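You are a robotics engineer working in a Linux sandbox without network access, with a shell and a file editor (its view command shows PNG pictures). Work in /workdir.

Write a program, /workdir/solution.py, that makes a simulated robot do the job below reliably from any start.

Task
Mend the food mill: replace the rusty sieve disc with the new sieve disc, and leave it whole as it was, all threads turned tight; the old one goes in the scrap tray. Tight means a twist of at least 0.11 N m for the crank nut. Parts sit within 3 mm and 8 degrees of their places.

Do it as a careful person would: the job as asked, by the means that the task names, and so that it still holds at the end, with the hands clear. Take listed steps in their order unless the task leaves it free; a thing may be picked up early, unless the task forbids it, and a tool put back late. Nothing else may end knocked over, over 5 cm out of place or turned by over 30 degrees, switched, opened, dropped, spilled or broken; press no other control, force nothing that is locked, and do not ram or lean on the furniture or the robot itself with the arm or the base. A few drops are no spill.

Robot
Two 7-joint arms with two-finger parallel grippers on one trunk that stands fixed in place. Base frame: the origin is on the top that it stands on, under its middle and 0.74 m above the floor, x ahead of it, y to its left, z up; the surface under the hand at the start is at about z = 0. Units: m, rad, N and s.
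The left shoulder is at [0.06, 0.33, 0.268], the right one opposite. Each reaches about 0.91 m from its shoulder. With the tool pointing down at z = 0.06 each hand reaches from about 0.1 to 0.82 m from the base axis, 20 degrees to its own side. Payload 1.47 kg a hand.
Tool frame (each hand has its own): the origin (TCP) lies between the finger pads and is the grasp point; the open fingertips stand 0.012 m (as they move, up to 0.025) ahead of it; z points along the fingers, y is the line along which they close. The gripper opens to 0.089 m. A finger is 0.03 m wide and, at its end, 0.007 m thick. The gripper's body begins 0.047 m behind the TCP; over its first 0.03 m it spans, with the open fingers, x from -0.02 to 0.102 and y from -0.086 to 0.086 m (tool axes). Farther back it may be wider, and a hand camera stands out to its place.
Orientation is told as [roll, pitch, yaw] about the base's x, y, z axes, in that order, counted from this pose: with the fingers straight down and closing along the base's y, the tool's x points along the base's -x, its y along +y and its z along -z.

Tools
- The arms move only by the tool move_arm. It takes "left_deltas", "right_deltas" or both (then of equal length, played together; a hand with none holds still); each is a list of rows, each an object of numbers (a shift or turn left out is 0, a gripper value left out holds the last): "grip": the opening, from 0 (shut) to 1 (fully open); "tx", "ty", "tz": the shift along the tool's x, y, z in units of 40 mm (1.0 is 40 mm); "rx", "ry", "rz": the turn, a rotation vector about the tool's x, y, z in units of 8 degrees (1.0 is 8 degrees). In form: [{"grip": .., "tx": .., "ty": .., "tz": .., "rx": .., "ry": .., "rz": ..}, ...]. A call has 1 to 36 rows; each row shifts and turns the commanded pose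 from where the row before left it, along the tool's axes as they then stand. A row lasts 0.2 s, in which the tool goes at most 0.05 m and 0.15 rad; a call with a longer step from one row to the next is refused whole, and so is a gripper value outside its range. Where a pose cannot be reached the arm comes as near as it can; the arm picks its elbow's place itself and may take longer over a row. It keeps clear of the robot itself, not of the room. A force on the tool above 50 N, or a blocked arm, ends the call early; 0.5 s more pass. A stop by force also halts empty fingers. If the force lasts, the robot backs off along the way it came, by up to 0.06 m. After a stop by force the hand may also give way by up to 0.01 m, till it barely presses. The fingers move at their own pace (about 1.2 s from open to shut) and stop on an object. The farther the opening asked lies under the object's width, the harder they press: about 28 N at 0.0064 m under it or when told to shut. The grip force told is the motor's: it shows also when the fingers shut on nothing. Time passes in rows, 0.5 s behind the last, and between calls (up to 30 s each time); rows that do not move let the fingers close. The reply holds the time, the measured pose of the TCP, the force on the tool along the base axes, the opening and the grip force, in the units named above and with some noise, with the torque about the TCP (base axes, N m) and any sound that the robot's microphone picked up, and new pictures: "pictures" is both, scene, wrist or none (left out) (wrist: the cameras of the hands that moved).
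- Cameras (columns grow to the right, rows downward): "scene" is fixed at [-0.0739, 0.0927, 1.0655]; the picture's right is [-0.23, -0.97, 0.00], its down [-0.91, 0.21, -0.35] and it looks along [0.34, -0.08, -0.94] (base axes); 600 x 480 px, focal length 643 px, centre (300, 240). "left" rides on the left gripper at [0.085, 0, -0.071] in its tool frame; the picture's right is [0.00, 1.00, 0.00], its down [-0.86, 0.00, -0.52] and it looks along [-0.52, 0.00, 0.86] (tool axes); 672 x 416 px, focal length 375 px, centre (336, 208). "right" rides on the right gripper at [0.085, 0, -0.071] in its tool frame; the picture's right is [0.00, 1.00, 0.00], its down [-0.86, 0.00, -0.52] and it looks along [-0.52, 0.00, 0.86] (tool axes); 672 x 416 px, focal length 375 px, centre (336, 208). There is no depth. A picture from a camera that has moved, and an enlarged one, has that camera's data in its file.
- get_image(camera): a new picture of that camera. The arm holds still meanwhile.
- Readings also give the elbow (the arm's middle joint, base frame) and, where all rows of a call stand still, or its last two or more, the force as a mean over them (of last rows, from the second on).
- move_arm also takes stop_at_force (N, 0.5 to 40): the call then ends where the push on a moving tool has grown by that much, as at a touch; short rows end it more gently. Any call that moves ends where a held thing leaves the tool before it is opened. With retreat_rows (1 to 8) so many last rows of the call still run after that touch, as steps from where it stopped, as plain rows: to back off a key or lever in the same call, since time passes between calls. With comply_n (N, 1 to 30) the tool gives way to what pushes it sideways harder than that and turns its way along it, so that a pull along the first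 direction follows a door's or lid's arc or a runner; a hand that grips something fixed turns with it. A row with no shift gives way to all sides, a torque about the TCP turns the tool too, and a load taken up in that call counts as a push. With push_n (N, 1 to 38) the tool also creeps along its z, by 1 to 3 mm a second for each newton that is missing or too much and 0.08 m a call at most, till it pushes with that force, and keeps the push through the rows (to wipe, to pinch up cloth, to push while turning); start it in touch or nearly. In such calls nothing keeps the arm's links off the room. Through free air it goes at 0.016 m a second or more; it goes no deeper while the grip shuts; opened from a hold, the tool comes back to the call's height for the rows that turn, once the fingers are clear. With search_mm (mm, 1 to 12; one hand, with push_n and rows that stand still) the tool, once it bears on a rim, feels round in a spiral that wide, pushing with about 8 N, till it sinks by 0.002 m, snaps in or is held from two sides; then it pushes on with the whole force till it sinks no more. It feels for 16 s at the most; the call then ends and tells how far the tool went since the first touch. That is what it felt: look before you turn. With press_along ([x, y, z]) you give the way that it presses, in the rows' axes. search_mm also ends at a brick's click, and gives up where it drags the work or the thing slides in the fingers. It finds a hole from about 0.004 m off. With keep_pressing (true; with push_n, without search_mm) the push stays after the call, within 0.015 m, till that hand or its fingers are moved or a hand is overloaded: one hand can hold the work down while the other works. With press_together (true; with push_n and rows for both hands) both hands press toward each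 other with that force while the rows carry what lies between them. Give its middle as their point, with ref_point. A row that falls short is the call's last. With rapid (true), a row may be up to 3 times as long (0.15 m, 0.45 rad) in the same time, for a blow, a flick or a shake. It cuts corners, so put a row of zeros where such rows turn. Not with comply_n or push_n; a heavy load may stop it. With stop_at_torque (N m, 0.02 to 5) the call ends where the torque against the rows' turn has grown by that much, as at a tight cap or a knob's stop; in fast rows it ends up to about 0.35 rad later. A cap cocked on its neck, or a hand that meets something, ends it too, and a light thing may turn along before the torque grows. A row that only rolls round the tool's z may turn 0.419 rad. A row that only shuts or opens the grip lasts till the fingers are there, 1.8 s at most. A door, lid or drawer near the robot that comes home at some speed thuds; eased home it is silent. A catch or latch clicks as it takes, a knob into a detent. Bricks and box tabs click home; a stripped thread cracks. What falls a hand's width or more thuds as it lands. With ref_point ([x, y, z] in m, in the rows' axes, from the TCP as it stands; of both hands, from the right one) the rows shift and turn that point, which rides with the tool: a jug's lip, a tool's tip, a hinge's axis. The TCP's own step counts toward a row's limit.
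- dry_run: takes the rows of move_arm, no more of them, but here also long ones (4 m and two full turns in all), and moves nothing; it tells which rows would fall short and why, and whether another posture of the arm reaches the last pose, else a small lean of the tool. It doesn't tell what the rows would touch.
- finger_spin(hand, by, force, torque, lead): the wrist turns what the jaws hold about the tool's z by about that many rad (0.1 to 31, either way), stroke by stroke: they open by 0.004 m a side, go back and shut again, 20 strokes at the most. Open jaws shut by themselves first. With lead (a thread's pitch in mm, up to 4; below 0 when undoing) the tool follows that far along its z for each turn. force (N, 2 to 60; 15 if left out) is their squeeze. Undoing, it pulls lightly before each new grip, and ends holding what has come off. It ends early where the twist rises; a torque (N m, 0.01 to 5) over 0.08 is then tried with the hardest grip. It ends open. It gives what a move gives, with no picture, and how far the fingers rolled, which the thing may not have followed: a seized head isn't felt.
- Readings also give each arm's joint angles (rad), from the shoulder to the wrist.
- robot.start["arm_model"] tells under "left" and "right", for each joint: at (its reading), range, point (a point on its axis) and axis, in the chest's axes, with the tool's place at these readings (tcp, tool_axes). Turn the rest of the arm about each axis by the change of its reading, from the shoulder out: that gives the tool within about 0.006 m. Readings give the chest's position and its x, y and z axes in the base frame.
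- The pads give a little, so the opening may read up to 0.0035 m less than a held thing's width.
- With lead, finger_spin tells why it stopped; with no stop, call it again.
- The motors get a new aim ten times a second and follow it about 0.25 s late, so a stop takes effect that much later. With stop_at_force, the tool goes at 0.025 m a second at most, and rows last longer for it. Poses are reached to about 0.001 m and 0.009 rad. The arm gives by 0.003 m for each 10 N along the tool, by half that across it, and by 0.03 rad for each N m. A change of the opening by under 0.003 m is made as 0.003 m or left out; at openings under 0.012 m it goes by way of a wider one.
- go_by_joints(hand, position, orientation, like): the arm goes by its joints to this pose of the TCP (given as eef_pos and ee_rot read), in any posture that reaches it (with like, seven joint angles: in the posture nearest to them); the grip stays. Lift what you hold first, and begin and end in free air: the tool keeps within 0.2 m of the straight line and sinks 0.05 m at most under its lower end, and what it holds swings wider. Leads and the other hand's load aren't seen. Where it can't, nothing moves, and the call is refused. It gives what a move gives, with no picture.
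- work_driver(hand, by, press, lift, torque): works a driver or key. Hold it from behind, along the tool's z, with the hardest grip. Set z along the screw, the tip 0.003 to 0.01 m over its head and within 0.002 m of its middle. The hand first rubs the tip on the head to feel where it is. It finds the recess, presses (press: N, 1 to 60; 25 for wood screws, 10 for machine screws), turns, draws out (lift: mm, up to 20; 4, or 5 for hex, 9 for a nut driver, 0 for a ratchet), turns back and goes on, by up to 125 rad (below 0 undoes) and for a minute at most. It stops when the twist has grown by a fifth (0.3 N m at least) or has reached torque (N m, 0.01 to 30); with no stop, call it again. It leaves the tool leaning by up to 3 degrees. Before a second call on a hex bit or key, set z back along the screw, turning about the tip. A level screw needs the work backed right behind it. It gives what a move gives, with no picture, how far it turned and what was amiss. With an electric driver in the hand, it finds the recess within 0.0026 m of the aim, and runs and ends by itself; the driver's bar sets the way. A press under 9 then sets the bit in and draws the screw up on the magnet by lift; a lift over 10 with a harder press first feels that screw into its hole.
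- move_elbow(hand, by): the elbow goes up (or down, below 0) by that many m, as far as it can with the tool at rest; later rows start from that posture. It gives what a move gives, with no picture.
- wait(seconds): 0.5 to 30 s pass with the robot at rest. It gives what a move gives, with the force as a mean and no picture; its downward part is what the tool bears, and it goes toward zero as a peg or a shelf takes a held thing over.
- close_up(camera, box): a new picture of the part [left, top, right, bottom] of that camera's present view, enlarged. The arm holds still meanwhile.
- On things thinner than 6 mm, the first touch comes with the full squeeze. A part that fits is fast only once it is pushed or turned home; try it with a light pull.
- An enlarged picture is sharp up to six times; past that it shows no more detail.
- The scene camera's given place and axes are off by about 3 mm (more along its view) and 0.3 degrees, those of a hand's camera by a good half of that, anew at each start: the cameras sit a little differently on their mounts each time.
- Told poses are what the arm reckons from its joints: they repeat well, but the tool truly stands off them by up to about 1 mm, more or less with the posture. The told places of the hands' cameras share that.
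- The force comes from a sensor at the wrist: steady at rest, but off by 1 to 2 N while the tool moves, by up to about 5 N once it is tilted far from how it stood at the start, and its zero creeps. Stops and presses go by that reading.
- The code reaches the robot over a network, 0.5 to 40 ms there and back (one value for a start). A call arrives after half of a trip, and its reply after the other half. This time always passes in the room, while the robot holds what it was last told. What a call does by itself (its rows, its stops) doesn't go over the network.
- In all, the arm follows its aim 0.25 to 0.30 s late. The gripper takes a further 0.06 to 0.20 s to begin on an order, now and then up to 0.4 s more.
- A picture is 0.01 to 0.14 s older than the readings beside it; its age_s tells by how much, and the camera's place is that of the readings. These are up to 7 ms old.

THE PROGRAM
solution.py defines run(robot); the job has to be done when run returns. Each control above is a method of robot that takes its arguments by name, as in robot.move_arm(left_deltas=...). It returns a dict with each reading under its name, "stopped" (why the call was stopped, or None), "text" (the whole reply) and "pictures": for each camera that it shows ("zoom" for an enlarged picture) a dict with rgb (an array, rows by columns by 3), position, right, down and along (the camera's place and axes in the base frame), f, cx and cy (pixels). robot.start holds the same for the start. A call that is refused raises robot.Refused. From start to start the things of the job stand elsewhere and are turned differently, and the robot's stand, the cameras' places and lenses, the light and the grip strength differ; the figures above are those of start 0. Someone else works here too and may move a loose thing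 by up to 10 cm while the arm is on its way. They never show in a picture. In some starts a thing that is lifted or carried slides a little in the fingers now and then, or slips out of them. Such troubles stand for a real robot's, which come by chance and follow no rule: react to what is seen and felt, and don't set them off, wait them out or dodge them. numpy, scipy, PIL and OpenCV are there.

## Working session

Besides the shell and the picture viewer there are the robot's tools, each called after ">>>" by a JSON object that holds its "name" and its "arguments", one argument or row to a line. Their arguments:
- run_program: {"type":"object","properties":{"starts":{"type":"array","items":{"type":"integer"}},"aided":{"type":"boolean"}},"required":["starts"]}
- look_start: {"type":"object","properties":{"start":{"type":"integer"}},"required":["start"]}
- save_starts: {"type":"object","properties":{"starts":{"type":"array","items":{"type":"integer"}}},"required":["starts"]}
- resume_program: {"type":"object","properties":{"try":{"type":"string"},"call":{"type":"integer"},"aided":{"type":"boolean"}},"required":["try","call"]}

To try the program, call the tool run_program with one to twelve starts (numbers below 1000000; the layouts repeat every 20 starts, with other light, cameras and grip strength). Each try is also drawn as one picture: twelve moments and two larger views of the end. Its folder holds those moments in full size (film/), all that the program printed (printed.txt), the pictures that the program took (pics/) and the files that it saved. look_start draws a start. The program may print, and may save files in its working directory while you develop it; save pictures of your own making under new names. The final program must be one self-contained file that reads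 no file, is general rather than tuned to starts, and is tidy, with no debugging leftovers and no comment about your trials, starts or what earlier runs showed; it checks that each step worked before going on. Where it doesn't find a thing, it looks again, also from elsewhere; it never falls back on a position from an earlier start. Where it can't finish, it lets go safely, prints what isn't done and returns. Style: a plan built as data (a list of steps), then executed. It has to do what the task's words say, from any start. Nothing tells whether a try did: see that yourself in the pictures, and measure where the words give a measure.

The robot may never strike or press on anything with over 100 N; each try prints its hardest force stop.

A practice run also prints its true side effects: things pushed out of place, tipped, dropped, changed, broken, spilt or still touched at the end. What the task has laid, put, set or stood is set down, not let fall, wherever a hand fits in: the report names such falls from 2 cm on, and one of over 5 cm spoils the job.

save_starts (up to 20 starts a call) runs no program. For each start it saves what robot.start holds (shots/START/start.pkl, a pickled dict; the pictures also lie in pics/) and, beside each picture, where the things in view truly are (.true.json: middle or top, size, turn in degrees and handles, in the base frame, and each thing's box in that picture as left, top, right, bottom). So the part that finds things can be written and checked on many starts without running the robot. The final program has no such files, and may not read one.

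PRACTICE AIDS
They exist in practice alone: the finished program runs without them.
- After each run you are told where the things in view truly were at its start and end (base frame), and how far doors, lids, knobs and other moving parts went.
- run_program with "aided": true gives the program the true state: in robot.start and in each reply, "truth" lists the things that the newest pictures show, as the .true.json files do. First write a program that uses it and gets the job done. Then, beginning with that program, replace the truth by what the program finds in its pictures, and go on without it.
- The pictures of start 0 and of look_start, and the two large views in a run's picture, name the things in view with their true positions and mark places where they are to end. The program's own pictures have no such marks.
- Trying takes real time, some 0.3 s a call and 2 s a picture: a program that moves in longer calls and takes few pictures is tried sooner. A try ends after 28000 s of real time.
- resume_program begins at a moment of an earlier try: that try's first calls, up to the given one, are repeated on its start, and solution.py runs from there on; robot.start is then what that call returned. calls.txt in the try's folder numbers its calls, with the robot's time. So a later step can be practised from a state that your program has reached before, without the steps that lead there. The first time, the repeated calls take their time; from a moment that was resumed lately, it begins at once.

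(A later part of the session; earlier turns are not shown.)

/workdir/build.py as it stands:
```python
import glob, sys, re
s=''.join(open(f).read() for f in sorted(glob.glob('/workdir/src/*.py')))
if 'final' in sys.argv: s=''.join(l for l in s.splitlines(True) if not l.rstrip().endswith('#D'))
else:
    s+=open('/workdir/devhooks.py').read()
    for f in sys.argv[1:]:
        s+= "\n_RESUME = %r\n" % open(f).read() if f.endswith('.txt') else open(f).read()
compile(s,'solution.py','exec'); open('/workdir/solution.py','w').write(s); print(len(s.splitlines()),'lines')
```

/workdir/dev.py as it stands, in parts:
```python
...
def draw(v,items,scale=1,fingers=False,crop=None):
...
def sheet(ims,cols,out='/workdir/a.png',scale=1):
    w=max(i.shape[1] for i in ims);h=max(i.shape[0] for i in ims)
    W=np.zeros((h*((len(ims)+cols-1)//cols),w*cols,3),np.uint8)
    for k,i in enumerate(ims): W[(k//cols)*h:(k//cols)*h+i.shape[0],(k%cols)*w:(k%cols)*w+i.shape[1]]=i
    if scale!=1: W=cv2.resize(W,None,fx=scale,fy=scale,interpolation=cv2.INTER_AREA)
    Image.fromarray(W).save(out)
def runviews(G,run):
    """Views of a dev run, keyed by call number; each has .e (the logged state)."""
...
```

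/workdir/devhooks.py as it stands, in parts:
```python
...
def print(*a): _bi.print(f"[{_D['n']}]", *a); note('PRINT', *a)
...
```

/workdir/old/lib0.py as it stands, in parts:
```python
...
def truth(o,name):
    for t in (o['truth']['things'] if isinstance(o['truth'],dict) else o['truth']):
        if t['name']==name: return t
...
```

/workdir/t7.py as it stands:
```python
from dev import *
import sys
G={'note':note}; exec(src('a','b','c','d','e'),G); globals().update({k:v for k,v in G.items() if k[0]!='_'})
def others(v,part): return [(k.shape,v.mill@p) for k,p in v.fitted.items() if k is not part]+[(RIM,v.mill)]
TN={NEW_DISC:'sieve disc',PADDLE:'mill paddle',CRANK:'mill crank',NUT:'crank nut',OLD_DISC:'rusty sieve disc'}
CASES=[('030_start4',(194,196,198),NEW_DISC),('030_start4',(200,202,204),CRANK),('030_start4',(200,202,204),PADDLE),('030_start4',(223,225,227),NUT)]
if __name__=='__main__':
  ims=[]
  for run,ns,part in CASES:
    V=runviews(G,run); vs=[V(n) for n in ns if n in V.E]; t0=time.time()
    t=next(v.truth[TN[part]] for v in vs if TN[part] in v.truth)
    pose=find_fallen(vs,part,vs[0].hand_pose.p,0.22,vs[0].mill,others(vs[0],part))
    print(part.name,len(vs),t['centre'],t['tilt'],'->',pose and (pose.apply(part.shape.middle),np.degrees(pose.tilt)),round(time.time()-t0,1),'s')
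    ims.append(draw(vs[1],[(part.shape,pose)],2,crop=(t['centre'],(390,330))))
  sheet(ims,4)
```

```bash
cd /workdir && for s in 20 21; do echo "=========== $s"; cut -c1-260 runs/034_start$s/log.txt | sed -n '8,200p' | grep -v "tug\|undo" | head -70; done
```

```text
=========== 20
  [10 19s] standing new sieve disc [(0.08, array([ 0.531, -0.062,  0.   ]), 1.0), (0.16, array([0.325, 0.243, 0.   ]), 0.0), (0.19, array([0.275, 0.293, 0.   ]), 0.0), (0.19, array([0.325, 0.293, 0.   ]), 0.0), (0.03, array([ 0.294, -0.018,  0.   ]), 0.175)]
  [10 19s] standing new sieve disc [(0.11, array([ 0.244, -0.035,  0.   ]), 0.8571428571428571), (0.08, array([-0.047,  0.384,  0.   ]), 1.0), (0.19, array([0.276, 0.296, 0.   ]), 0.0), (0.16, array([0.326, 0.247, 0.   ]), 0.0), (0.18, array([0.326, 0.297, 0. 
  [10 19s] standing new sieve disc [(0.76, array([ 0.35 , -0.301,  0.   ]), 1.0), (0.28, array([ 0.233, -0.026,  0.   ]), 0.27586206896551724), (0.26, array([ 0.542, -0.317,  0.   ]), 1.0), (0.25, array([0.53 , 0.032, 0.   ]), 1.0), (0.12, array([ 0.501, -0.03
  [10 19s] standing new sieve disc [(0.81, array([ 0.35 , -0.302,  0.   ]), 1.0), (0.21, array([ 0.178, -0.058,  0.   ]), 0.35), (0.16, array([ 0.257, -0.001,  0.   ]), 0.45), (0.1, array([-0.056, -0.386,  0.   ]), 1.0), (0.13, array([ 0.54 , -0.257,  0.   ]),
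  [10 19s] ===== note how the mill is built
  [12 27s] rim 0.9104 [ 0.2185 -0.0393  0.0032]
  [12 27s] handle 0.6204 -142.5564
  [12 27s]    truth food mill bowl err mm [-0.9  0.6 -0. ] yaw -142.6 -142.0 tilt 0.0 0 at [0.265, -0.015, 0.059]
  [14 31s] rim 0.8475 [ 0.2193 -0.0386  0.0029]
  [14 31s] handle 0.8214 -143.2411
  [14 31s]    truth food mill bowl err mm [-0.   1.3 -0. ] yaw -143.2 -142.0 tilt 0.0 0 at [0.265, -0.015, 0.059]
  [16 35s] rim 0.8818 [ 0.22   -0.0395  0.0025]
  [16 35s]    truth food mill bowl err mm [ 0.7  0.4 -0. ] yaw -143.2 -142.0 tilt 0.0 0 at [0.265, -0.015, 0.059]
  [18 39s] rim 0.8772 [ 0.2191 -0.04    0.0028]
  [18 39s] handle 0.7764 -141.6045
  [18 39s]    truth food mill bowl err mm [-0.2 -0.1 -0. ] yaw -141.6 -142.0 tilt 0.0 0 at [0.265, -0.015, 0.059]
  [18 39s] mount right [-0.3 -0.9  2.8] [ 0.0071 -0.0081 -0.    ] [0.91, 0.85, 0.88, 0.88]
  [18 39s] handle 0.7699 -142.1741
  [18 39s] crank 0.6003 [ 0.2189 -0.0395  0.094 ] -142.3958
  [18 39s] paddle [0.68, 0.27, 0.28, 0.28]
  [19 39s] chosen right 0.0001 42 0 [ 0.2192 -0.0393  0.1362] [ 0.  0. -0.] 5.1966
  [22 46s] rim 0.9316 [ 0.2191 -0.0397  0.    ]
  [22 46s] handle 0.8713 -142.1488
  [22 46s]    truth food mill bowl err mm [-0.2  0.2 -0. ] yaw -142.1 -142.0 tilt 0.0 0 at [0.265, -0.015, 0.059]
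  [25 50s] near crank nut 0.7124 [219.2 -39.8 108.7] -142.1488 [0. 0. 0.] 1
  [25 50s]    truth crank nut err mm [0.2 0.2 0.2] yaw -142.1 -142.0 tilt 0.0 0 at [0.219, -0.04, 0.117]
  [27 58s] loosened [ 0.2184 -0.0396  0.1369] [0.7, 0.1, 0.5] -0.01
  [72 153s] spot [ 0.37 -0.17  0.  ] 0.3768
  [73 153s] chosen right 0.1594 35 0 [ 0.37   -0.17    0.0275] [0. 0. 0.] 1.2
  [73 153s] PRINT FORCED DROP crank nut 0.44
  [83 169s] anchors 14428
  [83 169s] anchors 1252
  [83 169s] fallen crank nut [(0.5, array([ 0.486, -0.38 ,  0.02 ]), 109), (0.49, array([ 0.316, -0.067,  0.073]), 63), (0.49, array([ 0.484, -0.024,  0.025]), 108), (0.46, array([ 0.317, -0.072,  0.078]), 63), (0.44, array([ 0.314, -0.075,  0.086]), 63), (0.4
  [89 183s] anchors 0
  [89 183s] anchors 310
  [89 183s] fallen crank nut [(0.49, array([ 0.475, -0.289,  0.011]), 87), (0.48, array([ 0.475, -0.284,  0.012]), 89), (0.48, array([ 0.474, -0.292,  0.025]), 87), (0.44, array([ 0.474, -0.298,  0.024]), 85), (0.43, array([ 0.465, -0.342,  0.015]), 88), (0.41
  [89 183s]    truth crank nut err mm [ 244.6 -199.1  -29.5] yaw -72.8 47.0 tilt 87.5 90 at [0.23, -0.09, 0.049]
  [89 183s] none right 0 0 0
  [92 195s] rim 0.8747 [ 0.2181 -0.0418 -0.0003]
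  [92 195s] handle 0.865 -142.1674
  [92 195s]    truth food mill bowl err mm [-0.3 -1.9 -0. ] yaw -142.2 -142.0 tilt 0.0 0 at [0.264, -0.015, 0.059]
  [94 199s] rim 0.9392 [ 0.2191 -0.0398 -0.0006]
  [94 199s]    truth food mill bowl err mm [ 0.8  0.1 -0. ] yaw -142.2 -142.0 tilt 0.0 0 at [0.264, -0.015, 0.059]
  [96 203s] rim 0.9416 [ 0.2172 -0.0385 -0.0008]
  [96 203s] handle 0.907 -142.0319
  [96 203s]    truth food mill bowl err mm [-1.1  1.4 -0. ] yaw -142.0 -142.0 tilt 0.0 0 at [0.264, -0.015, 0.059]
  [98 207s] rim 0.8745 [ 0.2159 -0.0407 -0.0008]
  [98 207s]    truth food mill bowl err mm [-2.5 -0.8 -0. ] yaw -142.0 -142.0 tilt 0.0 0 at [0.264, -0.015, 0.059]
  [98 207s] mount left [ 1.3 -0.8 -1.1] [-0.0388  0.0088  0.    ] [0.87, 0.94, 0.92, 0.83]
  [98 207s] handle 0.8422 -142.1142
  [98 207s] none left 0 0 0
  [100 217s] chosen right 2.7195 108 0 [ 0.4864 -0.2871  0.0344] [  8.  -27.3  -0. ] 3.3688
  [103 224s] none right 0 0 0
  [104 228s] none left 0 0 0
  [105 228s] chosen right 2.6837 108 0 [ 0.4864 -0.2871  0.0344] [  8.  -27.3  -0. ] 3.3688
  [108 236s] none right 0 0 0
  [109 240s] none left 0 0 0
  [110 240s] chosen right 2.6839 108 0 [ 0.4864 -0.2871  0.0344] [  8.  -27.3  -0. ] 3.3688
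  [113 250s] none right 0 0 0
  [114 254s] none left 0 0 0
  [115 254s] chosen right 2.6839 108 0 [ 0.4864 -0.2871  0.0344] [  8.  -27.3  -0. ] 3.3688
  [118 264s] none right 0 0 0
  [119 268s] none left 0 0 0
  [120 268s] chosen right 2.684 108 0 [ 0.4864 -0.2871  0.0344] [  8.  -27.3  -0. ] 3.3688
  [123 279s] none right 0 0 0
  [124 283s] none left 0 0 0
  [125 283s] chosen right 2.6841 108 0 [ 0.4864 -0.2871  0.0344] [  8.  -27.3  -0. ] 3.3688
  [128 294s] none right 0 0 0
  [129 298s] none left 0 0 0
  [130 298s] chosen right 2.6844 108 0 [ 0.4864 -0.2871  0.0344] [  8.  -27.3  -0. ] 3.3688
=========== 21
  [10 19s] standing new sieve disc [(0.13, array([ 0.518, -0.099,  0.   ]), 0.9375), (0.42, array([0.619, 0.18 , 0.   ]), 1.0), (0.2, array([0.326, 0.295, 0.   ]), 0.0), (0.17, array([0.326, 0.245, 0.   ]), 0.0), (0.18, array([0.277, 0.295, 0.   ]), 0.0)]
  [10 19s] standing new sieve disc [(0.09, array([-0.046,  0.385,  0.   ]), 1.0), (0.19, array([0.279, 0.298, 0.   ]), 0.0), (0.16, array([0.327, 0.247, 0.   ]), 0.0), (0.18, array([0.327, 0.298, 0.   ]), 0.0), (0.17, array([0.278, 0.249, 0.   ]), 0.0)]
  [10 19s] standing new sieve disc [(0.79, array([ 0.334, -0.262,  0.   ]), 1.0), (0.24, array([ 0.229, -0.021,  0.   ]), 0.6153846153846154), (0.17, array([ 0.515, -0.091,  0.   ]), 1.0)]
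  [10 19s] standing new sieve disc [(0.81, array([ 0.337, -0.261,  0.   ]), 1.0), (0.29, array([ 0.153, -0.082,  0.   ]), 0.8), (0.19, array([ 0.236, -0.032,  0.   ]), 0.675), (0.22, array([ 0.508, -0.104,  0.   ]), 1.0), (0.15, array([0.6  , 0.137, 0.   ]), 0
  [10 19s] ===== note how the mill is built
  [12 26s] rim 0.8561 [ 0.2002 -0.0638 -0.0006]
  [12 26s] handle 0.8673 -85.4881
  [12 26s]    truth food mill bowl err mm [-3.8  3.1 -0. ] yaw -85.5 -85.0 tilt 0.0 0 at [0.208, -0.015, 0.059]
  [14 30s] rim 0.79 [ 0.205  -0.062  -0.0011]
  [14 30s]    truth food mill bowl err mm [ 1.   4.8 -0. ] yaw -85.5 -85.0 tilt 0.0 0 at [0.208, -0.015, 0.059]
  [16 34s] rim 0.8479 [ 0.2074 -0.0665 -0.0013]
  [16 34s] handle 0.9119 -85.3896
  [16 34s]    truth food mill bowl err mm [ 3.4  0.3 -0. ] yaw -85.4 -85.0 tilt 0.0 0 at [0.208, -0.015, 0.059]
  [18 38s] rim 0.9445 [ 0.2026 -0.0687 -0.0008]
  [18 38s] handle 0.7492 -85.3047
  [18 38s]    truth food mill bowl err mm [-1.4 -1.8 -0. ] yaw -85.3 -85.0 tilt 0.0 0 at [0.208, -0.015, 0.059]
  [18 38s] mount right [-1.8  2.4  0.6] [-0.1249 -0.1108  0.    ] [0.85, 0.79, 0.85, 0.94]
  [18 38s] handle 0.8395 -85.3265
  [18 38s] crank 0.5906 [ 0.2037 -0.0656  0.094 ] -85.6858
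  [18 38s] paddle [0.69, 0.27, 0.24, 0.3]
  [19 38s] chosen right 0.0014 42 0 [ 0.2038 -0.0653  0.1362] [ 0.  0. -0.] 5.2552
  [22 45s] rim 0.9475 [ 0.2038 -0.0654  0.    ]
  [22 45s]    truth food mill bowl err mm [-0.2  1.4 -0. ] yaw -85.3 -85.0 tilt 0.0 0 at [0.208, -0.015, 0.059]
  [25 50s] near crank nut 0.6504 [203.5 -65.7 108.7] -85.3265 [0. 0. 0.] 1
  [25 50s]    truth crank nut err mm [0.5 0.3 0.2] yaw -85.3 -85.0 tilt 0.0 0 at [0.203, -0.066, 0.117]
  [27 57s] loosened [ 0.2032 -0.0663  0.137 ] [-2.1, -2.3, 2.2] -0.01
  [76 162s] spot [0.38 0.07 0.  ] 0.271
  [77 162s] chosen right 0.0616 35 0 [0.38   0.07   0.0275] [ 0.  0. -0.] 1.5
  [77 162s] PRINT FORCED DROP crank nut 1.0
  [78 165s] PRINT SOUND thud
  [87 179s] anchors 10956
  [87 179s] anchors 504
  [87 179s] fallen crank nut [(0.73, array([0.236, 0.216, 0.01 ]), 57), (0.72, array([0.239, 0.222, 0.014]), 57), (0.46, array([ 0.297, -0.072,  0.06 ]), 60), (0.44, array([ 0.304, -0.071,  0.073]), 61), (0.43, array([ 0.308, -0.067,  0.081]), 62), (0.43, arra
  [93 192s] anchors 849
  [93 192s] anchors 941
  [93 192s] fallen crank nut [(0.5, array([0.222, 0.015, 0.107]), 127), (0.47, array([ 0.137, -0.002,  0.039]), 105), (0.4, array([0.327, 0.174, 0.015]), 95), (0.38, array([0.152, 0.01 , 0.04 ]), 115), (0.38, array([0.236, 0.309, 0.016]), 83), (0.38, array([0.
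  [93 192s]    truth crank nut err mm [-124.9 -154.8  101. ] yaw 14.7 -147.0 tilt 126.6 90 at [0.347, 0.17, 0.014]
  [93 192s] none right 0 0 0
  [97 212s] rim 0.8662 [ 0.2031 -0.0664 -0.0018]
  [97 212s] handle 0.9105 -85.3308
  [97 212s]    truth food mill bowl err mm [ 0.1 -0.6 -0. ] yaw -85.3 -85.0 tilt 0.0 0 at [0.207, -0.014, 0.059]
  [99 216s] rim 0.9376 [ 0.2051 -0.0658 -0.0016]
  [99 216s]    truth food mill bowl err mm [ 2.1  0.1 -0. ] yaw -85.3 -85.0 tilt 0.0 0 at [0.207, -0.014, 0.059]
  [101 221s] rim 0.9367 [ 0.2045 -0.0633 -0.0016]
  [101 221s] handle 0.8638 -85.5343
  [101 221s]    truth food mill bowl err mm [ 1.5  2.5 -0. ] yaw -85.5 -85.0 tilt 0.0 0 at [0.207, -0.014, 0.059]
  [103 225s] rim 0.886 [ 0.2021 -0.0638 -0.0019]
  [103 225s]    truth food mill bowl err mm [-0.9  2.  -0. ] yaw -85.5 -85.0 tilt 0.0 0 at [0.207, -0.014, 0.059]
  [103 225s] mount left [ 1.8  1.6 -1.4] [ 0.1447 -0.0021 -0.    ] [0.83, 0.93, 0.94, 0.86]
  [103 225s] handle 0.8111 -85.4282
  [103 225s] none left 0 0 0
  [105 235s] chosen right 1.8343 491 0 [0.2257 0.0306 0.1231] [  0.8 -42.6   0. ] 2.9579
  [121 273s] rim 0.8655 [ 0.2036 -0.0647  0.    ]
  [121 273s] handle 0.9328 -85.4998
  [121 273s]    truth food mill bowl err mm [ 0.6  1.1 -0. ] yaw -85.5 -85.0 tilt 0.0 0 at [0.207, -0.014, 0.059]
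  [121 273s] anchors 25956
  [121 273s] anchors 2569
  [121 273s] fallen crank nut [(0.66, array([ 0.204, -0.093,  0.062]), 103), (0.64, array([ 0.203, -0.096,  0.058]), 102), (0.59, array([-0.002,  0.012,  0.022]), 129), (0.57, array([ 0.233, -0.1  ,  0.036]), 76), (0.54, array([ 0.201, -0.065,  0.095]), 6), (0
  [127 287s] rim 0.9525 [ 0.2036 -0.0647  0.    ]
  [127 287s]    truth food mill bowl err mm [ 0.6  1.2 -0. ] yaw -85.5 -85.0 tilt 0.0 0 at [0.207, -0.014, 0.059]
  [127 287s] anchors 30201
  [127 287s] anchors 2715
  [127 287s] fallen crank nut [(0.61, array([ 0.203, -0.069,  0.102]), 13), (0.61, array([ 0.203, -0.071,  0.103]), 19), (0.59, array([ 0.205, -0.071,  0.103]), 21), (0.58, array([ 0.204, -0.094,  0.063]), 96), (0.57, array([ 0.2  , -0.068,  0.103]), 21), (0.5
  [127 287s]    truth crank nut err mm [-143.7 -239.3   96.1] yaw 99.0 -147.0 tilt 12.6 90 at [0.347, 0.17, 0.014]
  [128 287s] chosen right 0.2948 126 0 [ 0.2043 -0.0634  0.1284] [  1.6 -12.5   0. ] 2.9373
  [140 316s] rim 0.953 [ 0.2038 -0.0647  0.    ]
  [140 316s] handle 0.8011 -85.2471
  [140 316s]    truth food mill bowl err mm [ 0.8  1.1 -0. ] yaw -85.2 -85.0 tilt 0.0 0 at [0.207, -0.014, 0.059]
  [140 316s] anchors 30621
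  [140 316s] anchors 2841
```

```bash
cd /workdir && cat > t8.py <<'EOF'
from t7 import *
ims=[]
for run in ('034_start12','034_start18','034_start20','034_start21'):
    V=runviews(G,run)
    print(run,[(n,V.E[n][0]['hand'][0],round(V.E[n][0]['pose'][0][2],2)) for n in V.ns])
    for n in V.ns:
        t=V.E[n][0]['truth'].get('crank nut')
        if t and n>70: print('   ',n,t['centre'],t['tilt'],t['yaw'],end=';')
    print()
print(t)
EOF
python3 t8.py | cut -c1-2500
```

```text
034_start12 [(3, 'l', np.float64(0.42)), (5, 'l', np.float64(0.42)), (8, 'r', np.float64(0.42)), (10, 'r', np.float64(0.42)), (12, 'r', np.float64(0.24)), (14, 'r', np.float64(0.17)), (16, 'r', np.float64(0.22)), (18, 'r', np.float64(0.17)), (22, 'r', np.float64(0.19)), (25, 'r', np.float64(0.14)), (77, 'r', np.float64(0.24)), (79, 'r', np.float64(0.24)), (81, 'r', np.float64(0.24)), (83, 'r', np.float64(0.24)), (85, 'r', np.float64(0.24)), (87, 'r', np.float64(0.24)), (99, 'r', np.float64(0.12)), (106, 'r', np.float64(0.12)), (112, 'r', np.float64(0.07)), (117, 'r', np.float64(0.24)), (119, 'r', np.float64(0.24)), (121, 'r', np.float64(0.24)), (123, 'r', np.float64(0.24)), (125, 'r', np.float64(0.24)), (127, 'r', np.float64(0.24)), (130, 'l', np.float64(0.24)), (132, 'l', np.float64(0.18)), (134, 'l', np.float64(0.22)), (136, 'l', np.float64(0.18)), (143, 'r', np.float64(0.24)), (145, 'r', np.float64(0.24)), (147, 'r', np.float64(0.24)), (157, 'r', np.float64(0.24)), (159, 'r', np.float64(0.24)), (161, 'r', np.float64(0.24)), (165, 'r', np.float64(0.18)), (167, 'r', np.float64(0.24)), (169, 'r', np.float64(0.24)), (171, 'r', np.float64(0.24)), (174, 'r', np.float64(0.42)), (176, 'r', np.float64(0.42)), (178, 'r', np.float64(0.42)), (180, 'r', np.float64(0.24)), (182, 'r', np.float64(0.24)),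 (184, 'r', np.float64(0.24)), (197, 'r', np.float64(0.12)), (203, 'r', np.float64(0.12)), (216, 'r', np.float64(0.12)), (224, 'r', np.float64(0.24)), (226, 'r', np.float64(0.24)), (228, 'r', np.float64(0.24)), (230, 'r', np.float64(0.24)), (232, 'r', np.float64(0.24)), (234, 'r', np.float64(0.24))]
    77 [0.4, -0.045, 0.125] 0 91.0;    79 [0.4, -0.045, 0.125] 0 91.0;    81 [0.4, -0.045, 0.125] 0 91.0;    83 [0.4, -0.045, 0.125] 0 91.0;    85 [0.4, -0.045, 0.125] 0 91.0;    87 [0.4, -0.045, 0.125] 0 91.0;    99 [0.525, -0.242, 0.103] 7 9.0;    106 [0.421, -0.337, 0.126] 138 -116.0;    112 [0.45, -0.318, 0.018] 90 -109.0;    117 [0.45, -0.318, 0.018] 90 -109.0;    119 [0.45, -0.318, 0.018] 90 -109.0;    121 [0.45, -0.318, 0.018] 90 -109.0;    123 [0.45, -0.318, 0.018] 90 -109.0;    125 [0.45, -0.318, 0.018] 90 -109.0;    127 [0.45, -0.318, 0.018] 90 -109.0;    130 [0.45, -0.318, 0.018] 90 -109.0;    132 [0.45, -0.318, 0.018] 90 -109.0;    134 [0.45, -0.318, 0.018] 90 -109.0;    136 [0.45, -0.318, 0.018] 90 -109.0;    143 [0.45, -0.318, 0.018] 90 -109.0;    145 [0.45, -0.318, 0.018] 90 -109.0;    147 [0.45, -0.318, 0.018] 90 -109.0;    157 [0.45, -0.318, 0.018] 90 -109.0;    159 [0.45, -0.318, 0.018] 90 -109.0;    161 [0.45, -0.318, 0.018] 90 -109.0;    165 [0.45, -0.318, 0.018] 90 -109.0;    167 [0.45, -0.318, 0.018] 90 -109.0;    169 [0.45, -0.318, 0.018] 90 -109.0;    171 [0.45, -0.318, 0.018] 90 -109.0;    174 [0.45, -0.318, 0.018] 90 -109.0;    176 [0.45, -0.318, 0.018] 90 -109.0;    178 [0.45, -0.318, 0.018] 90 -109.0;    180 [0.45, -0.318, 0.018] 90 -109.0;    182 [0.45, -0.318, 0.018] 90 -109.0;    184 [0.45, -0.318, 0.018] 90 -109.0;    197 [0.45, -0.318, 0.018] 90 -109.0;    203 [0.45, -0.318, 0.018] 90 -109.0;    216 [0.45, -0.318, 0.018] 90 -109.0;    224 [0.45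, -0.318, 0.018] 90 -109.0;    226 [0.45, -0.318, 0.018] 90 -109.0;    228 [0.45, -0.318, 0.018] 90 -109.0;    230 [0.45, -0.318, 0.018] 90 -109.0;    232 [0.45, -0.318, 0.018] 90 -109.0;    234 [0.45, -0.318, 0.018] 90 -109.0;
034_start18 [(3, 'l', np.float64(0.42)), (5, 'l', np.float64(0.42)), (8, 'r', np.float64(0.42)), (10, 'r', np.float64(0.42)), (12, 'r', np.float64(0.24)), (14, 'r', np.float64(0.18)), (16, 'r', np.float64(0.22)), (18, 'r', np.float64(0.18)), (22, 'r', np.float64(0.19)), (25, 'r', np.float64(0.14)), (79, 'r', np.float64(0.24)), (81, 'r', np.float64(0.24)), (83, 'r', np.float64(0.24)), (86, 'l', np.float64(0.24)), (88, 'l', np.float64(0.18)), (90, 'l', np.float64(0.22)), (92, 'l', np.float64(0.18)), (96, 'r', np.float64(0.18)), (100, 'r', np.float64(0.12)), (107, 'r', np.float64(0.12)), (113, 'r', np.float64(0.1)), (116, 'r', np.float64(0.24)), (118, 'r', np.float64(0.24)), (120, 'r', np.float64(0.24)), (123, 'r', np.float64(0.17)), (130, 'r', np.float64(0.18)), (136, 'r', np.float64(0.17)), (142, 'r', np.float64(0.17)), (148, 'r', np.float64(0.18)), (154, 'r', np.float64(0.17)), (160, 'r', np.float64(0.18))]
    79 [0.407, 0.001, 0.049] 90 -45.0;    81 [0.407, 0.001, 0.049] 90 -45.0;    83 [0.407, 0.001, 0.049] 90 -45.0;    86 [0.407, 0.001, 0.049] 90 -45.0;    88 [0.407, 0.001, 0.049] 90 -45.0;    90 [0.407, 0.001, 0.049] 90 -45.0;    92 [0.407, 0.001, 0.049] 90 -45.0;    96 [0.407, 0.001, 0.049] 90 -45.0;    100 [0.407, 0.001, 0.049] 90 -45.0;    107 [0.407, 0.001, 0.049] 90 -45.0;    113 [0.407, 0.001, 0.049] 90 -45.0;    116 [0.407, 0.001, 0.049] 90 -45.0;    118 [0.407, 0.001, 0.049] 90 -45.0;    120 [0.407, 0.001, 0.049] 90 -45.0;    123 [0.407, 0.001, 0.049] 90 -45.0;    130 [0.407, 0.001, 0.049] 90 -45.0;    136 [0.407, 0.001, 0.049] 90 -45.0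;    142 [0.407, 0.001, 0.049] 90 -45.0;    148 [0.407, 0.001, 0.049] 90 -45.0;    154 [0.407, 0.001, 0.049] 90 -45.0;    160 [0.407, 0.001, 0.049] 90 -45.0;
034_start20 [(3, 'l', np.float64(0.42)), (5, 'l', np.float64(0.42)), (8, 'r', np.float64(0.42)), (10, 'r', np.float64(0.42)), (12, 'r', np.float64(0.24)), (14, 'r', np.float64(0.17)), (16, 'r', np.float64(0.22)), (18, 'r', np.float64(0.18)), (22, 'r', np.float64(0.19)), (25, 'r', np.float64(0.14)), (79, 'r', np.float64(0.24)), (81, 'r', np.float64(0.24)), (83, 'r', np.float64(0.24)), (85, 'r', np.float64(0.24)), (87, 'r', np.float64(0.24)), (89, 'r', np.float64(0.24)), (92, 'l', np.float64(0.24)), (94, 'l', np.float64(0.18)), (96, 'l', np.float64(0.22)), (98, 'l', np.float64(0.18))]
    79 [0.23, -0.09, 0.049] 90 47.0;    81 [0.23, -0.09, 0.049] 90 47.0;    83 [0.23, -0.09, 0.049] 90 47.0;    85 [0.23, -0.09, 0.049] 90 47.0;    87 [0.23, -0.09, 0.049] 90 47.0;    89 [0.23, -0.09, 0.049] 90 47.0;    92 [0.23, -0.09, 0.049] 90 47.0;    94 [0.23, -0.09, 0.049] 90 47.0;    96 [0.23, -0.09, 0.049] 90 47.0;    98 [0.23, -0.09, 0.049] 90 47.0;
034_start21 [(3, 'l', np.float64(0.42)), (5, 'l', np.float64(0.42)), (8, 'r', np.float64(0.42)), (10, 'r', np.float64(0.42)), (12, 'r', np.float64(0.24)), (14, 'r', np.float64(0.17)), (16, 'r', np.float64(0.22)), (18, 'r', np.float64(0.17)), (22, 'r', np.float64(0.19)), (25, 'r', np.float64(0.14)), (83, 'r', np.float64(0.24)), (85, 'r', np.float64(0.24)), (87, 'r', np.float64(0.24)), (89, 'r', np.float64(0.24)), (91, 'r', np.float64(0.24)), (93, 'r', np.float64(0.24)), (97, 'l', np.float64(0.24)), (99, 'l', np.float64(0.18)), (101, 'l', np.float64(0.22)), (103, 'l', np.float64(0.17)), (117, 'r', np.float64(0.24)), (119, 'r', np.float64(0.24)), (121, 'r', np.float64(0.24)), (123, 'r',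 np.float64(0.24)), (125, 'r', np.float64(0.24)), (127, 'r', np.float64(0.24)), (136, 'r', np.float64(0.24)), (138, 'r', np.float64(0.24)), (140, 'r', np.float64(0.24)), (149, 'r', np.float64(0.24)), (151, 'r', np.float64(0.24)), (153, 'r', np.float64(0.24)), (169, 'r', np.float64(0.12)), (175, 'r', np.float64(0.09)), (180, 'r', np.float64(0.24)), (182, 'r', np.float64(0.24)), (184, 'r', np.float64(0.24)), (197, 'r', np.float64(0.12)), (207, 'r', np.float64(0.1)), (211, 'r', np.float64(0.24)), (213, 'r', np.float64(0.24)), (215, 'r', np.float64(0.24)), (227, 'r', np.float64(0.12)), (243, 'r', np.float64(0.12)), (255, 'r', np.float64(0.07)), (260, 'r', np.float64(0.24)), (262, 'r', np.float64(0.24)), (264, 'r', np.float64(0.24)), (277, 'r', np.float64(0.12)), (285, 'r', np.float64(0.24)), (287, 'r', np.float64(0.24)), (289, 'r', np.float64(0.24)), (301, 'r', np.float64(0.12)), (316, 'r', np.float64(0.24)), (318, 'r', np.float64(0.24)), (320, 'r', np.float64(0.24))]
    83 [0.347, 0.17, 0.014] 90 -147.0;    85 [0.347, 0.17, 0.014] 90 -147.0;    87 [0.347, 0.17, 0.014] 90 -147.0;    89 [0.347, 0.17, 0.014] 90 -147.0;    91 [0.347, 0.17, 0.014] 90 -147.0;    93 [0.347, 0.17, 0.014] 90 -147.0;    97 [0.347, 0.17, 0.014] 90 -147.0;    99 [0.347, 0.17, 0.014] 90 -147.0;    101 [0.347, 0.17, 0.014] 90 -147.0;    103 [0.347, 0.17, 0.014] 90 -147.0;    117 [0.347, 0.17, 0.014] 90 -147.0;    119 [0.347, 0.17, 0.014] 90 -147.0;    121 [0.347, 0.17, 0.014] 90 -147.0;    123 [0.347, 0.17, 0.014] 90 -147.0;    125 [0.347, 0.17, 0.014] 90 -147.0;    127 [0.347, 0.17, 0.014] 90 -147.0;    136 [0.347, 0.17, 0.014] 90 -147.0;    138 [0.347, 0.17, 0.014] 90 -147.0;    140 [0.347, 0.17, 0.014] 90 -147.0;    149 [0.347, 0.17, 0.014] 90 -147.0;    151 [0.347, 0.17, 0.014] 90 -147.0;    153 [0.347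, 0.17, 0.014] 90 -147.0;    169 [0.347, 0.17, 0.014] 90 -147.0;    175 [0.347, 0.17, 0.014] 90 -147.0;    180 [0.347, 0.17, 0.014] 90 -147.0;    182 [0.347, 0.17, 0.014] 90 -147.0;    184 [0.347, 0.17, 0.014] 90 -147.0;    197 [0.347, 0.17, 0.014] 90 -147.0;    207 [0.347, 0.17, 0.014] 90 -147.0;    211 [0.347, 0.17, 0.014] 90 -147.0;    213 [0.347, 0.17, 0.014] 90 -147.0;    215 [0.347, 0.17, 0.014] 90 -147.0;    227 [0.347, 0.17, 0.014] 90 -147.0;    243 [0.347, 0.17, 0.014] 90 -147.0;    255 [0.347, 0.17, 0.014] 90 -147.0;    260 [0.347, 0.17, 0.014] 90 -147.0;    262 [0.347, 0.17, 0.014] 90 -147.0;    264 [0.347, 0.17, 0.014] 90 -147.0;    277 [0.347, 0.17, 0.014] 90 -147.0;    285 [0.347, 0.17, 0.014] 90 -147.0;    287 [0.347, 0.17, 0.014] 90 -147.0;    289 [0.347, 0.17, 0.014] 90 -147.0;    301 [0.347, 0.17, 0.014] 90 -147.0;    316 [0.347, 0.17, 0.014] 90 -147.0;    318 [0.347, 0.17, 0.014] 90 -147.0;    320 [0.347, 0.17, 0.014] 90 -147.0;
{'name': 'crank nut', 'centre': [0.347, 0.17, 0.014], 'size': [0.03, 0.03, 0.017], 'yaw': -147.0, 'tilt': 90, 'foot_top_z': [-0.006, 0.033]}
```

```bash
cd /workdir && cat > t8.py <<'EOF'
from t7 import *
ims=[]
for run,ns in (('034_start12',(77,79,81,117,119,121)),('034_start18',(79,81,83,116,118,120)),('034_start20',(79,81,83,92,94,96)),('034_start21',(83,85,87,89,91,93))):
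    V=runviews(G,run)
    for n in ns:
        v=V(n); t=v.truth['crank nut']
        ims.append(draw(v,[],2,crop=(t['centre'],(300,260))))
sheet(ims,6)
EOF
python3 t8.py
```

```text
(no output)
```

View /workdir/a.png

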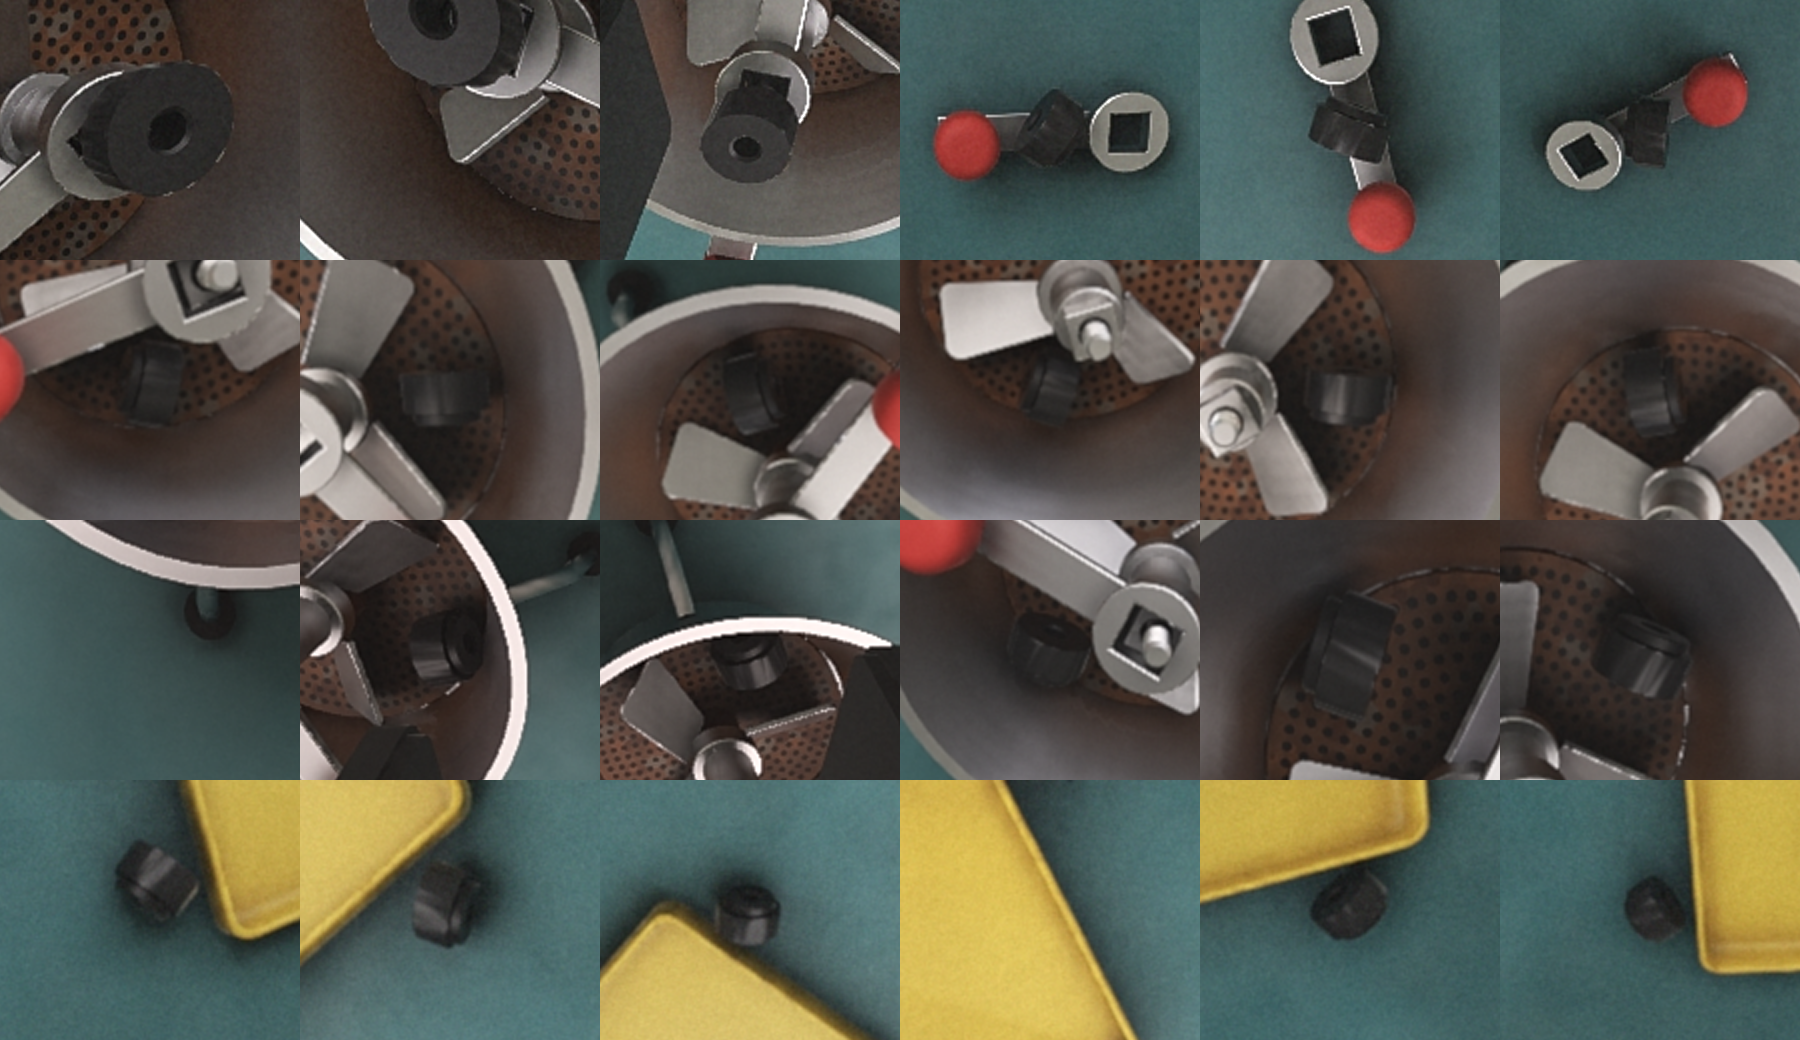

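```bash
cd /workdir && python3 build.py
```

```text
2013 lines
```

>>> {"name": "run_program", "arguments": {
  "starts": [7,11,12,18,20,21,22,23],
  "aided": true
}}

```text
start 7: the program ran to its end; ended at 610 s after 299 calls; force stops 0; side effects: none; picture: runs/035_start7/film.png
truly, at the start (base frame, m): food mill bowl middle [0.304, 0.003, 0.059], turned -71.0 degrees; sieve disc middle [0.245, -0.293, 0.01], turned 118.0 degrees; mill paddle middle [0.316, -0.056, 0.07], turned -71.0 degrees; mill crank middle [0.324, -0.078, 0.11], turned -71.0 degrees; crank nut middle [0.313, -0.048, 0.117], turned -71.0 degrees; rusty sieve disc middle [0.313, -0.048, 0.042], turned -71.0 degrees; scrap tray inside top [0.3, 0.27, 0.004], turned -90.0 degrees; scrap tray middle [0.3, 0.27, 0.01], turned -90.0 degrees; leaflet middle [0.652, -0.005, 0.133], turned -95.0 degrees
truly, at the end (base frame, m): food mill bowl middle [0.304, 0.002, 0.059], turned -77.0 degrees; sieve disc middle [0.307, -0.05, 0.042], turned 159.0 degrees; mill paddle middle [0.309, -0.057, 0.07], turned -77.0 degrees; mill crank middle [0.315, -0.08, 0.11], turned -78.0 degrees; crank nut middle [0.307, -0.05, 0.117], turned 120.0 degrees; rusty sieve disc middle [0.301, 0.271, 0.014], turned -32.0 degrees; scrap tray inside top [0.3, 0.27, 0.004], turned -90.0 degrees
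[216] put the crank back: the crank is not where it was expected
[299] The mill is mended.

start 11: the program ran to its end; ended at 824 s after 383 calls; force stops 0; side effects: none; picture: runs/035_start11/film.png
truly, at the start (base frame, m): food mill bowl middle [0.263, 0.015, 0.059], turned -96.0 degrees; sieve disc middle [0.296, -0.238, 0.01], turned -105.0 degrees; mill paddle middle [0.248, -0.044, 0.07], turned -96.0 degrees; mill crank middle [0.246, -0.067, 0.11], turned -96.0 degrees; crank nut middle [0.249, -0.035, 0.117], turned -96.0 degrees; rusty sieve disc middle [0.249, -0.035, 0.042], turned -96.0 degrees; scrap tray inside top [0.3, 0.27, 0.004], turned -90.0 degrees; leaflet middle [0.646, 0.01, 0.133], turned -81.0 degrees; scrap tray middle [0.3, 0.27, 0.01], turned -90.0 degrees
truly, at the end (base frame, m): food mill bowl middle [0.264, 0.014, 0.059], turned -96.0 degrees; sieve disc middle [0.25, -0.036, 0.042], turned -65.0 degrees; mill paddle middle [0.249, -0.044, 0.07], turned -95.0 degrees; mill crank middle [0.247, -0.068, 0.11], turned -96.0 degrees; crank nut middle [0.25, -0.036, 0.117], turned 145.0 degrees; rusty sieve disc middle [0.3, 0.27, 0.014], turned -42.0 degrees; scrap tray inside top [0.3, 0.27, 0.004], turned -90.0 degrees
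[95] SOUND thud
[95] lift the crank off and lay it aside: the crank slipped out of the fingers
[127] lift the crank off and lay it aside: the fingers shut to 0.0 m, not on the crank
[383] The mill is mended.

start 12: the program ran to its end; ended at 581 s after 285 calls; force stops 0; side effects: none; picture: runs/035_start12/film.png
truly, at the start (base frame, m): food mill bowl middle [0.407, 0.007, 0.059], turned -90.0 degrees; sieve disc middle [0.116, -0.158, 0.01], turned -53.0 degrees; mill paddle middle [0.399, -0.053, 0.07], turned -90.0 degrees; mill crank middle [0.399, -0.077, 0.11], turned -90.0 degrees; crank nut middle [0.399, -0.044, 0.117], turned -90.0 degrees; rusty sieve disc middle [0.399, -0.044, 0.042], turned -90.0 degrees; scrap tray inside top [0.3, 0.27, 0.004], turned -90.0 degrees; scrap tray middle [0.3, 0.27, 0.01], turned -90.0 degrees; leaflet middle [0.649, 0.078, 0.133], turned -97.0 degrees
truly, at the end (base frame, m): food mill bowl middle [0.414, 0.006, 0.059], turned -91.0 degrees; sieve disc middle [0.405, -0.044, 0.042], turned -54.0 degrees; mill paddle middle [0.403, -0.053, 0.07], turned -103.0 degrees; mill crank middle [0.398, -0.076, 0.11], turned -104.0 degrees; crank nut middle [0.405, -0.045, 0.117], turned -125.0 degrees; rusty sieve disc middle [0.3, 0.27, 0.014], turned -55.0 degrees; scrap tray inside top [0.3, 0.27, 0.004], turned -90.0 degrees
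[285] The mill is mended.

start 18: the program ran to its end; ended at 567 s after 271 calls; force stops 0; side effects: none; picture: runs/035_start18/film.png
truly, at the start (base frame, m): food mill bowl middle [0.397, 0.076, 0.059], turned -104.0 degrees; sieve disc middle [0.161, -0.181, 0.01], turned -31.0 degrees; mill paddle middle [0.374, 0.02, 0.07], turned -104.0 degrees; mill crank middle [0.369, -0.003, 0.11], turned -104.0 degrees; crank nut middle [0.377, 0.028, 0.117], turned -104.0 degrees; rusty sieve disc middle [0.377, 0.028, 0.042], turned -104.0 degrees; scrap tray inside top [0.3, 0.37, 0.004], turned -90.0 degrees; leaflet middle [0.653, 0.132, 0.133], turned -93.0 degrees; scrap tray middle [0.3, 0.37, 0.01], turned -90.0 degrees
truly, at the end (base frame, m): food mill bowl middle [0.395, 0.074, 0.059], turned -105.0 degrees; rusty sieve disc middle [0.301, 0.37, 0.014], turned -55.0 degrees; scrap tray inside top [0.3, 0.37, 0.004], turned -90.0 degrees; scrap tray middle [0.3, 0.37, 0.01], turned -90.0 degrees
[271] The mill is mended.

start 20: the program ran to its end; ended at 788 s after 388 calls; force stops 0; side effects: none; picture: runs/035_start20/film.png
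truly, at the start (base frame, m): food mill bowl middle [0.265, -0.015, 0.059], turned -142.0 degrees; sieve disc middle [0.349, -0.301, 0.01], turned -163.0 degrees; mill paddle middle [0.212, -0.045, 0.07], turned -142.0 degrees; mill crank middle [0.193, -0.06, 0.11], turned -142.0 degrees; crank nut middle [0.219, -0.04, 0.117], turned -142.0 degrees; rusty sieve disc middle [0.219, -0.04, 0.042], turned -142.0 degrees; scrap tray inside top [0.3, 0.27, 0.004], turned -90.0 degrees; leaflet middle [0.572, -0.148, 0.133], turned -88.0 degrees; scrap tray middle [0.3, 0.27, 0.01], turned -90.0 degrees
truly, at the end (base frame, m): food mill bowl middle [0.263, -0.02, 0.059], turned -145.0 degrees; sieve disc middle [0.216, -0.042, 0.042], turned -113.0 degrees; mill paddle middle [0.209, -0.046, 0.07], turned -147.0 degrees; mill crank middle [0.19, -0.059, 0.11], turned -148.0 degrees; rusty sieve disc middle [0.301, 0.268, 0.014], turned -87.0 degrees; scrap tray inside top [0.3, 0.27, 0.004], turned -90.0 degrees
[207] put the paddle back: the paddle sticks on the post
[250] SOUND thud
[250] put the crank back: the crank slipped out of the fingers
[299] put the crank back: the crank slipped out of the fingers
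[388] The mill is mended.

start 21: the program ran to its end; ended at 607 s after 301 calls; force stops 0; side effects: none; picture: runs/035_start21/film.png
truly, at the start (base frame, m): food mill bowl middle [0.208, -0.015, 0.059], turned -85.0 degrees; sieve disc middle [0.336, -0.268, 0.01], turned 176.0 degrees; mill paddle middle [0.203, -0.075, 0.07], turned -85.0 degrees; mill crank middle [0.206, -0.099, 0.11], turned -85.0 degrees; crank nut middle [0.203, -0.066, 0.117], turned -85.0 degrees; rusty sieve disc middle [0.203, -0.066, 0.042], turned -85.0 degrees; scrap tray inside top [0.3, 0.27, 0.004], turned -90.0 degrees; leaflet middle [0.601, 0.019, 0.133], turned -109.0 degrees; scrap tray middle [0.3, 0.27, 0.01], turned -90.0 degrees
truly, at the end (base frame, m): food mill bowl middle [0.206, -0.012, 0.059], turned -86.0 degrees; sieve disc middle [0.202, -0.064, 0.042], turned -142.0 degrees; mill crank middle [0.203, -0.096, 0.11], turned -88.0 degrees; crank nut middle [0.202, -0.064, 0.117], turned -134.0 degrees; rusty sieve disc middle [0.301, 0.27, 0.014], turned -59.0 degrees; scrap tray inside top [0.3, 0.27, 0.004], turned -90.0 degrees
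[301] The mill is mended.

start 22: the program ran to its end; ended at 577 s after 284 calls; force stops 0; side effects: none; picture: runs/035_start22/film.png
truly, at the start (base frame, m): food mill bowl middle [0.318, -0.039, 0.059], turned -91.0 degrees; sieve disc middle [0.332, -0.313, 0.01], turned 16.0 degrees; mill paddle middle [0.309, -0.098, 0.07], turned -91.0 degrees; mill crank middle [0.309, -0.122, 0.11], turned -91.0 degrees; crank nut middle [0.309, -0.09, 0.117], turned -91.0 degrees; rusty sieve disc middle [0.309, -0.09, 0.042], turned -91.0 degrees; scrap tray inside top [0.25, 0.32, 0.004], turned -90.0 degrees; leaflet middle [0.592, -0.04, 0.133], turned -96.0 degrees; scrap tray middle [0.25, 0.32, 0.01], turned -90.0 degrees
truly, at the end (base frame, m): food mill bowl middle [0.316, -0.041, 0.059], turned -92.0 degrees; sieve disc middle [0.306, -0.091, 0.042], turned 40.0 degrees; mill paddle middle [0.305, -0.1, 0.07], turned -95.0 degrees; mill crank middle [0.303, -0.123, 0.11], turned -97.0 degrees; crank nut middle [0.306, -0.092, 0.117], turned 54.0 degrees; rusty sieve disc middle [0.25, 0.322, 0.014], turned -56.0 degrees; scrap tray inside top [0.25, 0.32, 0.004], turned -90.0 degrees
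[284] The mill is mended.

start 23: the program ran to its end; ended at 633 s after 311 calls; force stops 0; side effects: none; picture: runs/035_start23/film.png
truly, at the start (base frame, m): food mill bowl middle [0.247, -0.044, 0.059], turned -110.0 degrees; sieve disc middle [0.303, -0.353, 0.01], turned -136.0 degrees; mill paddle middle [0.218, -0.097, 0.07], turned -110.0 degrees; mill crank middle [0.211, -0.119, 0.11], turned -110.0 degrees; crank nut middle [0.222, -0.089, 0.117], turned -110.0 degrees; rusty sieve disc middle [0.222, -0.089, 0.042], turned -110.0 degrees; leaflet middle [0.608, -0.1, 0.133], turned -75.0 degrees; scrap tray middle [0.3, 0.27, 0.01], turned -90.0 degrees
truly, at the end (base frame, m): food mill bowl middle [0.244, -0.045, 0.059], turned -112.0 degrees; sieve disc middle [0.218, -0.089, 0.042], turned -20.0 degrees; mill paddle middle [0.214, -0.097, 0.07], turned -114.0 degrees; mill crank middle [0.205, -0.118, 0.111], turned -115.0 degrees; crank nut middle [0.218, -0.09, 0.117], turned -165.0 degrees; rusty sieve disc middle [0.301, 0.271, 0.014], turned -64.0 degrees; scrap tray inside top [0.3, 0.27, 0.004], turned -90.0 degrees
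[184] put the new disc in: the new sieve disc slipped out of the fingers
[311] The mill is mended.
```

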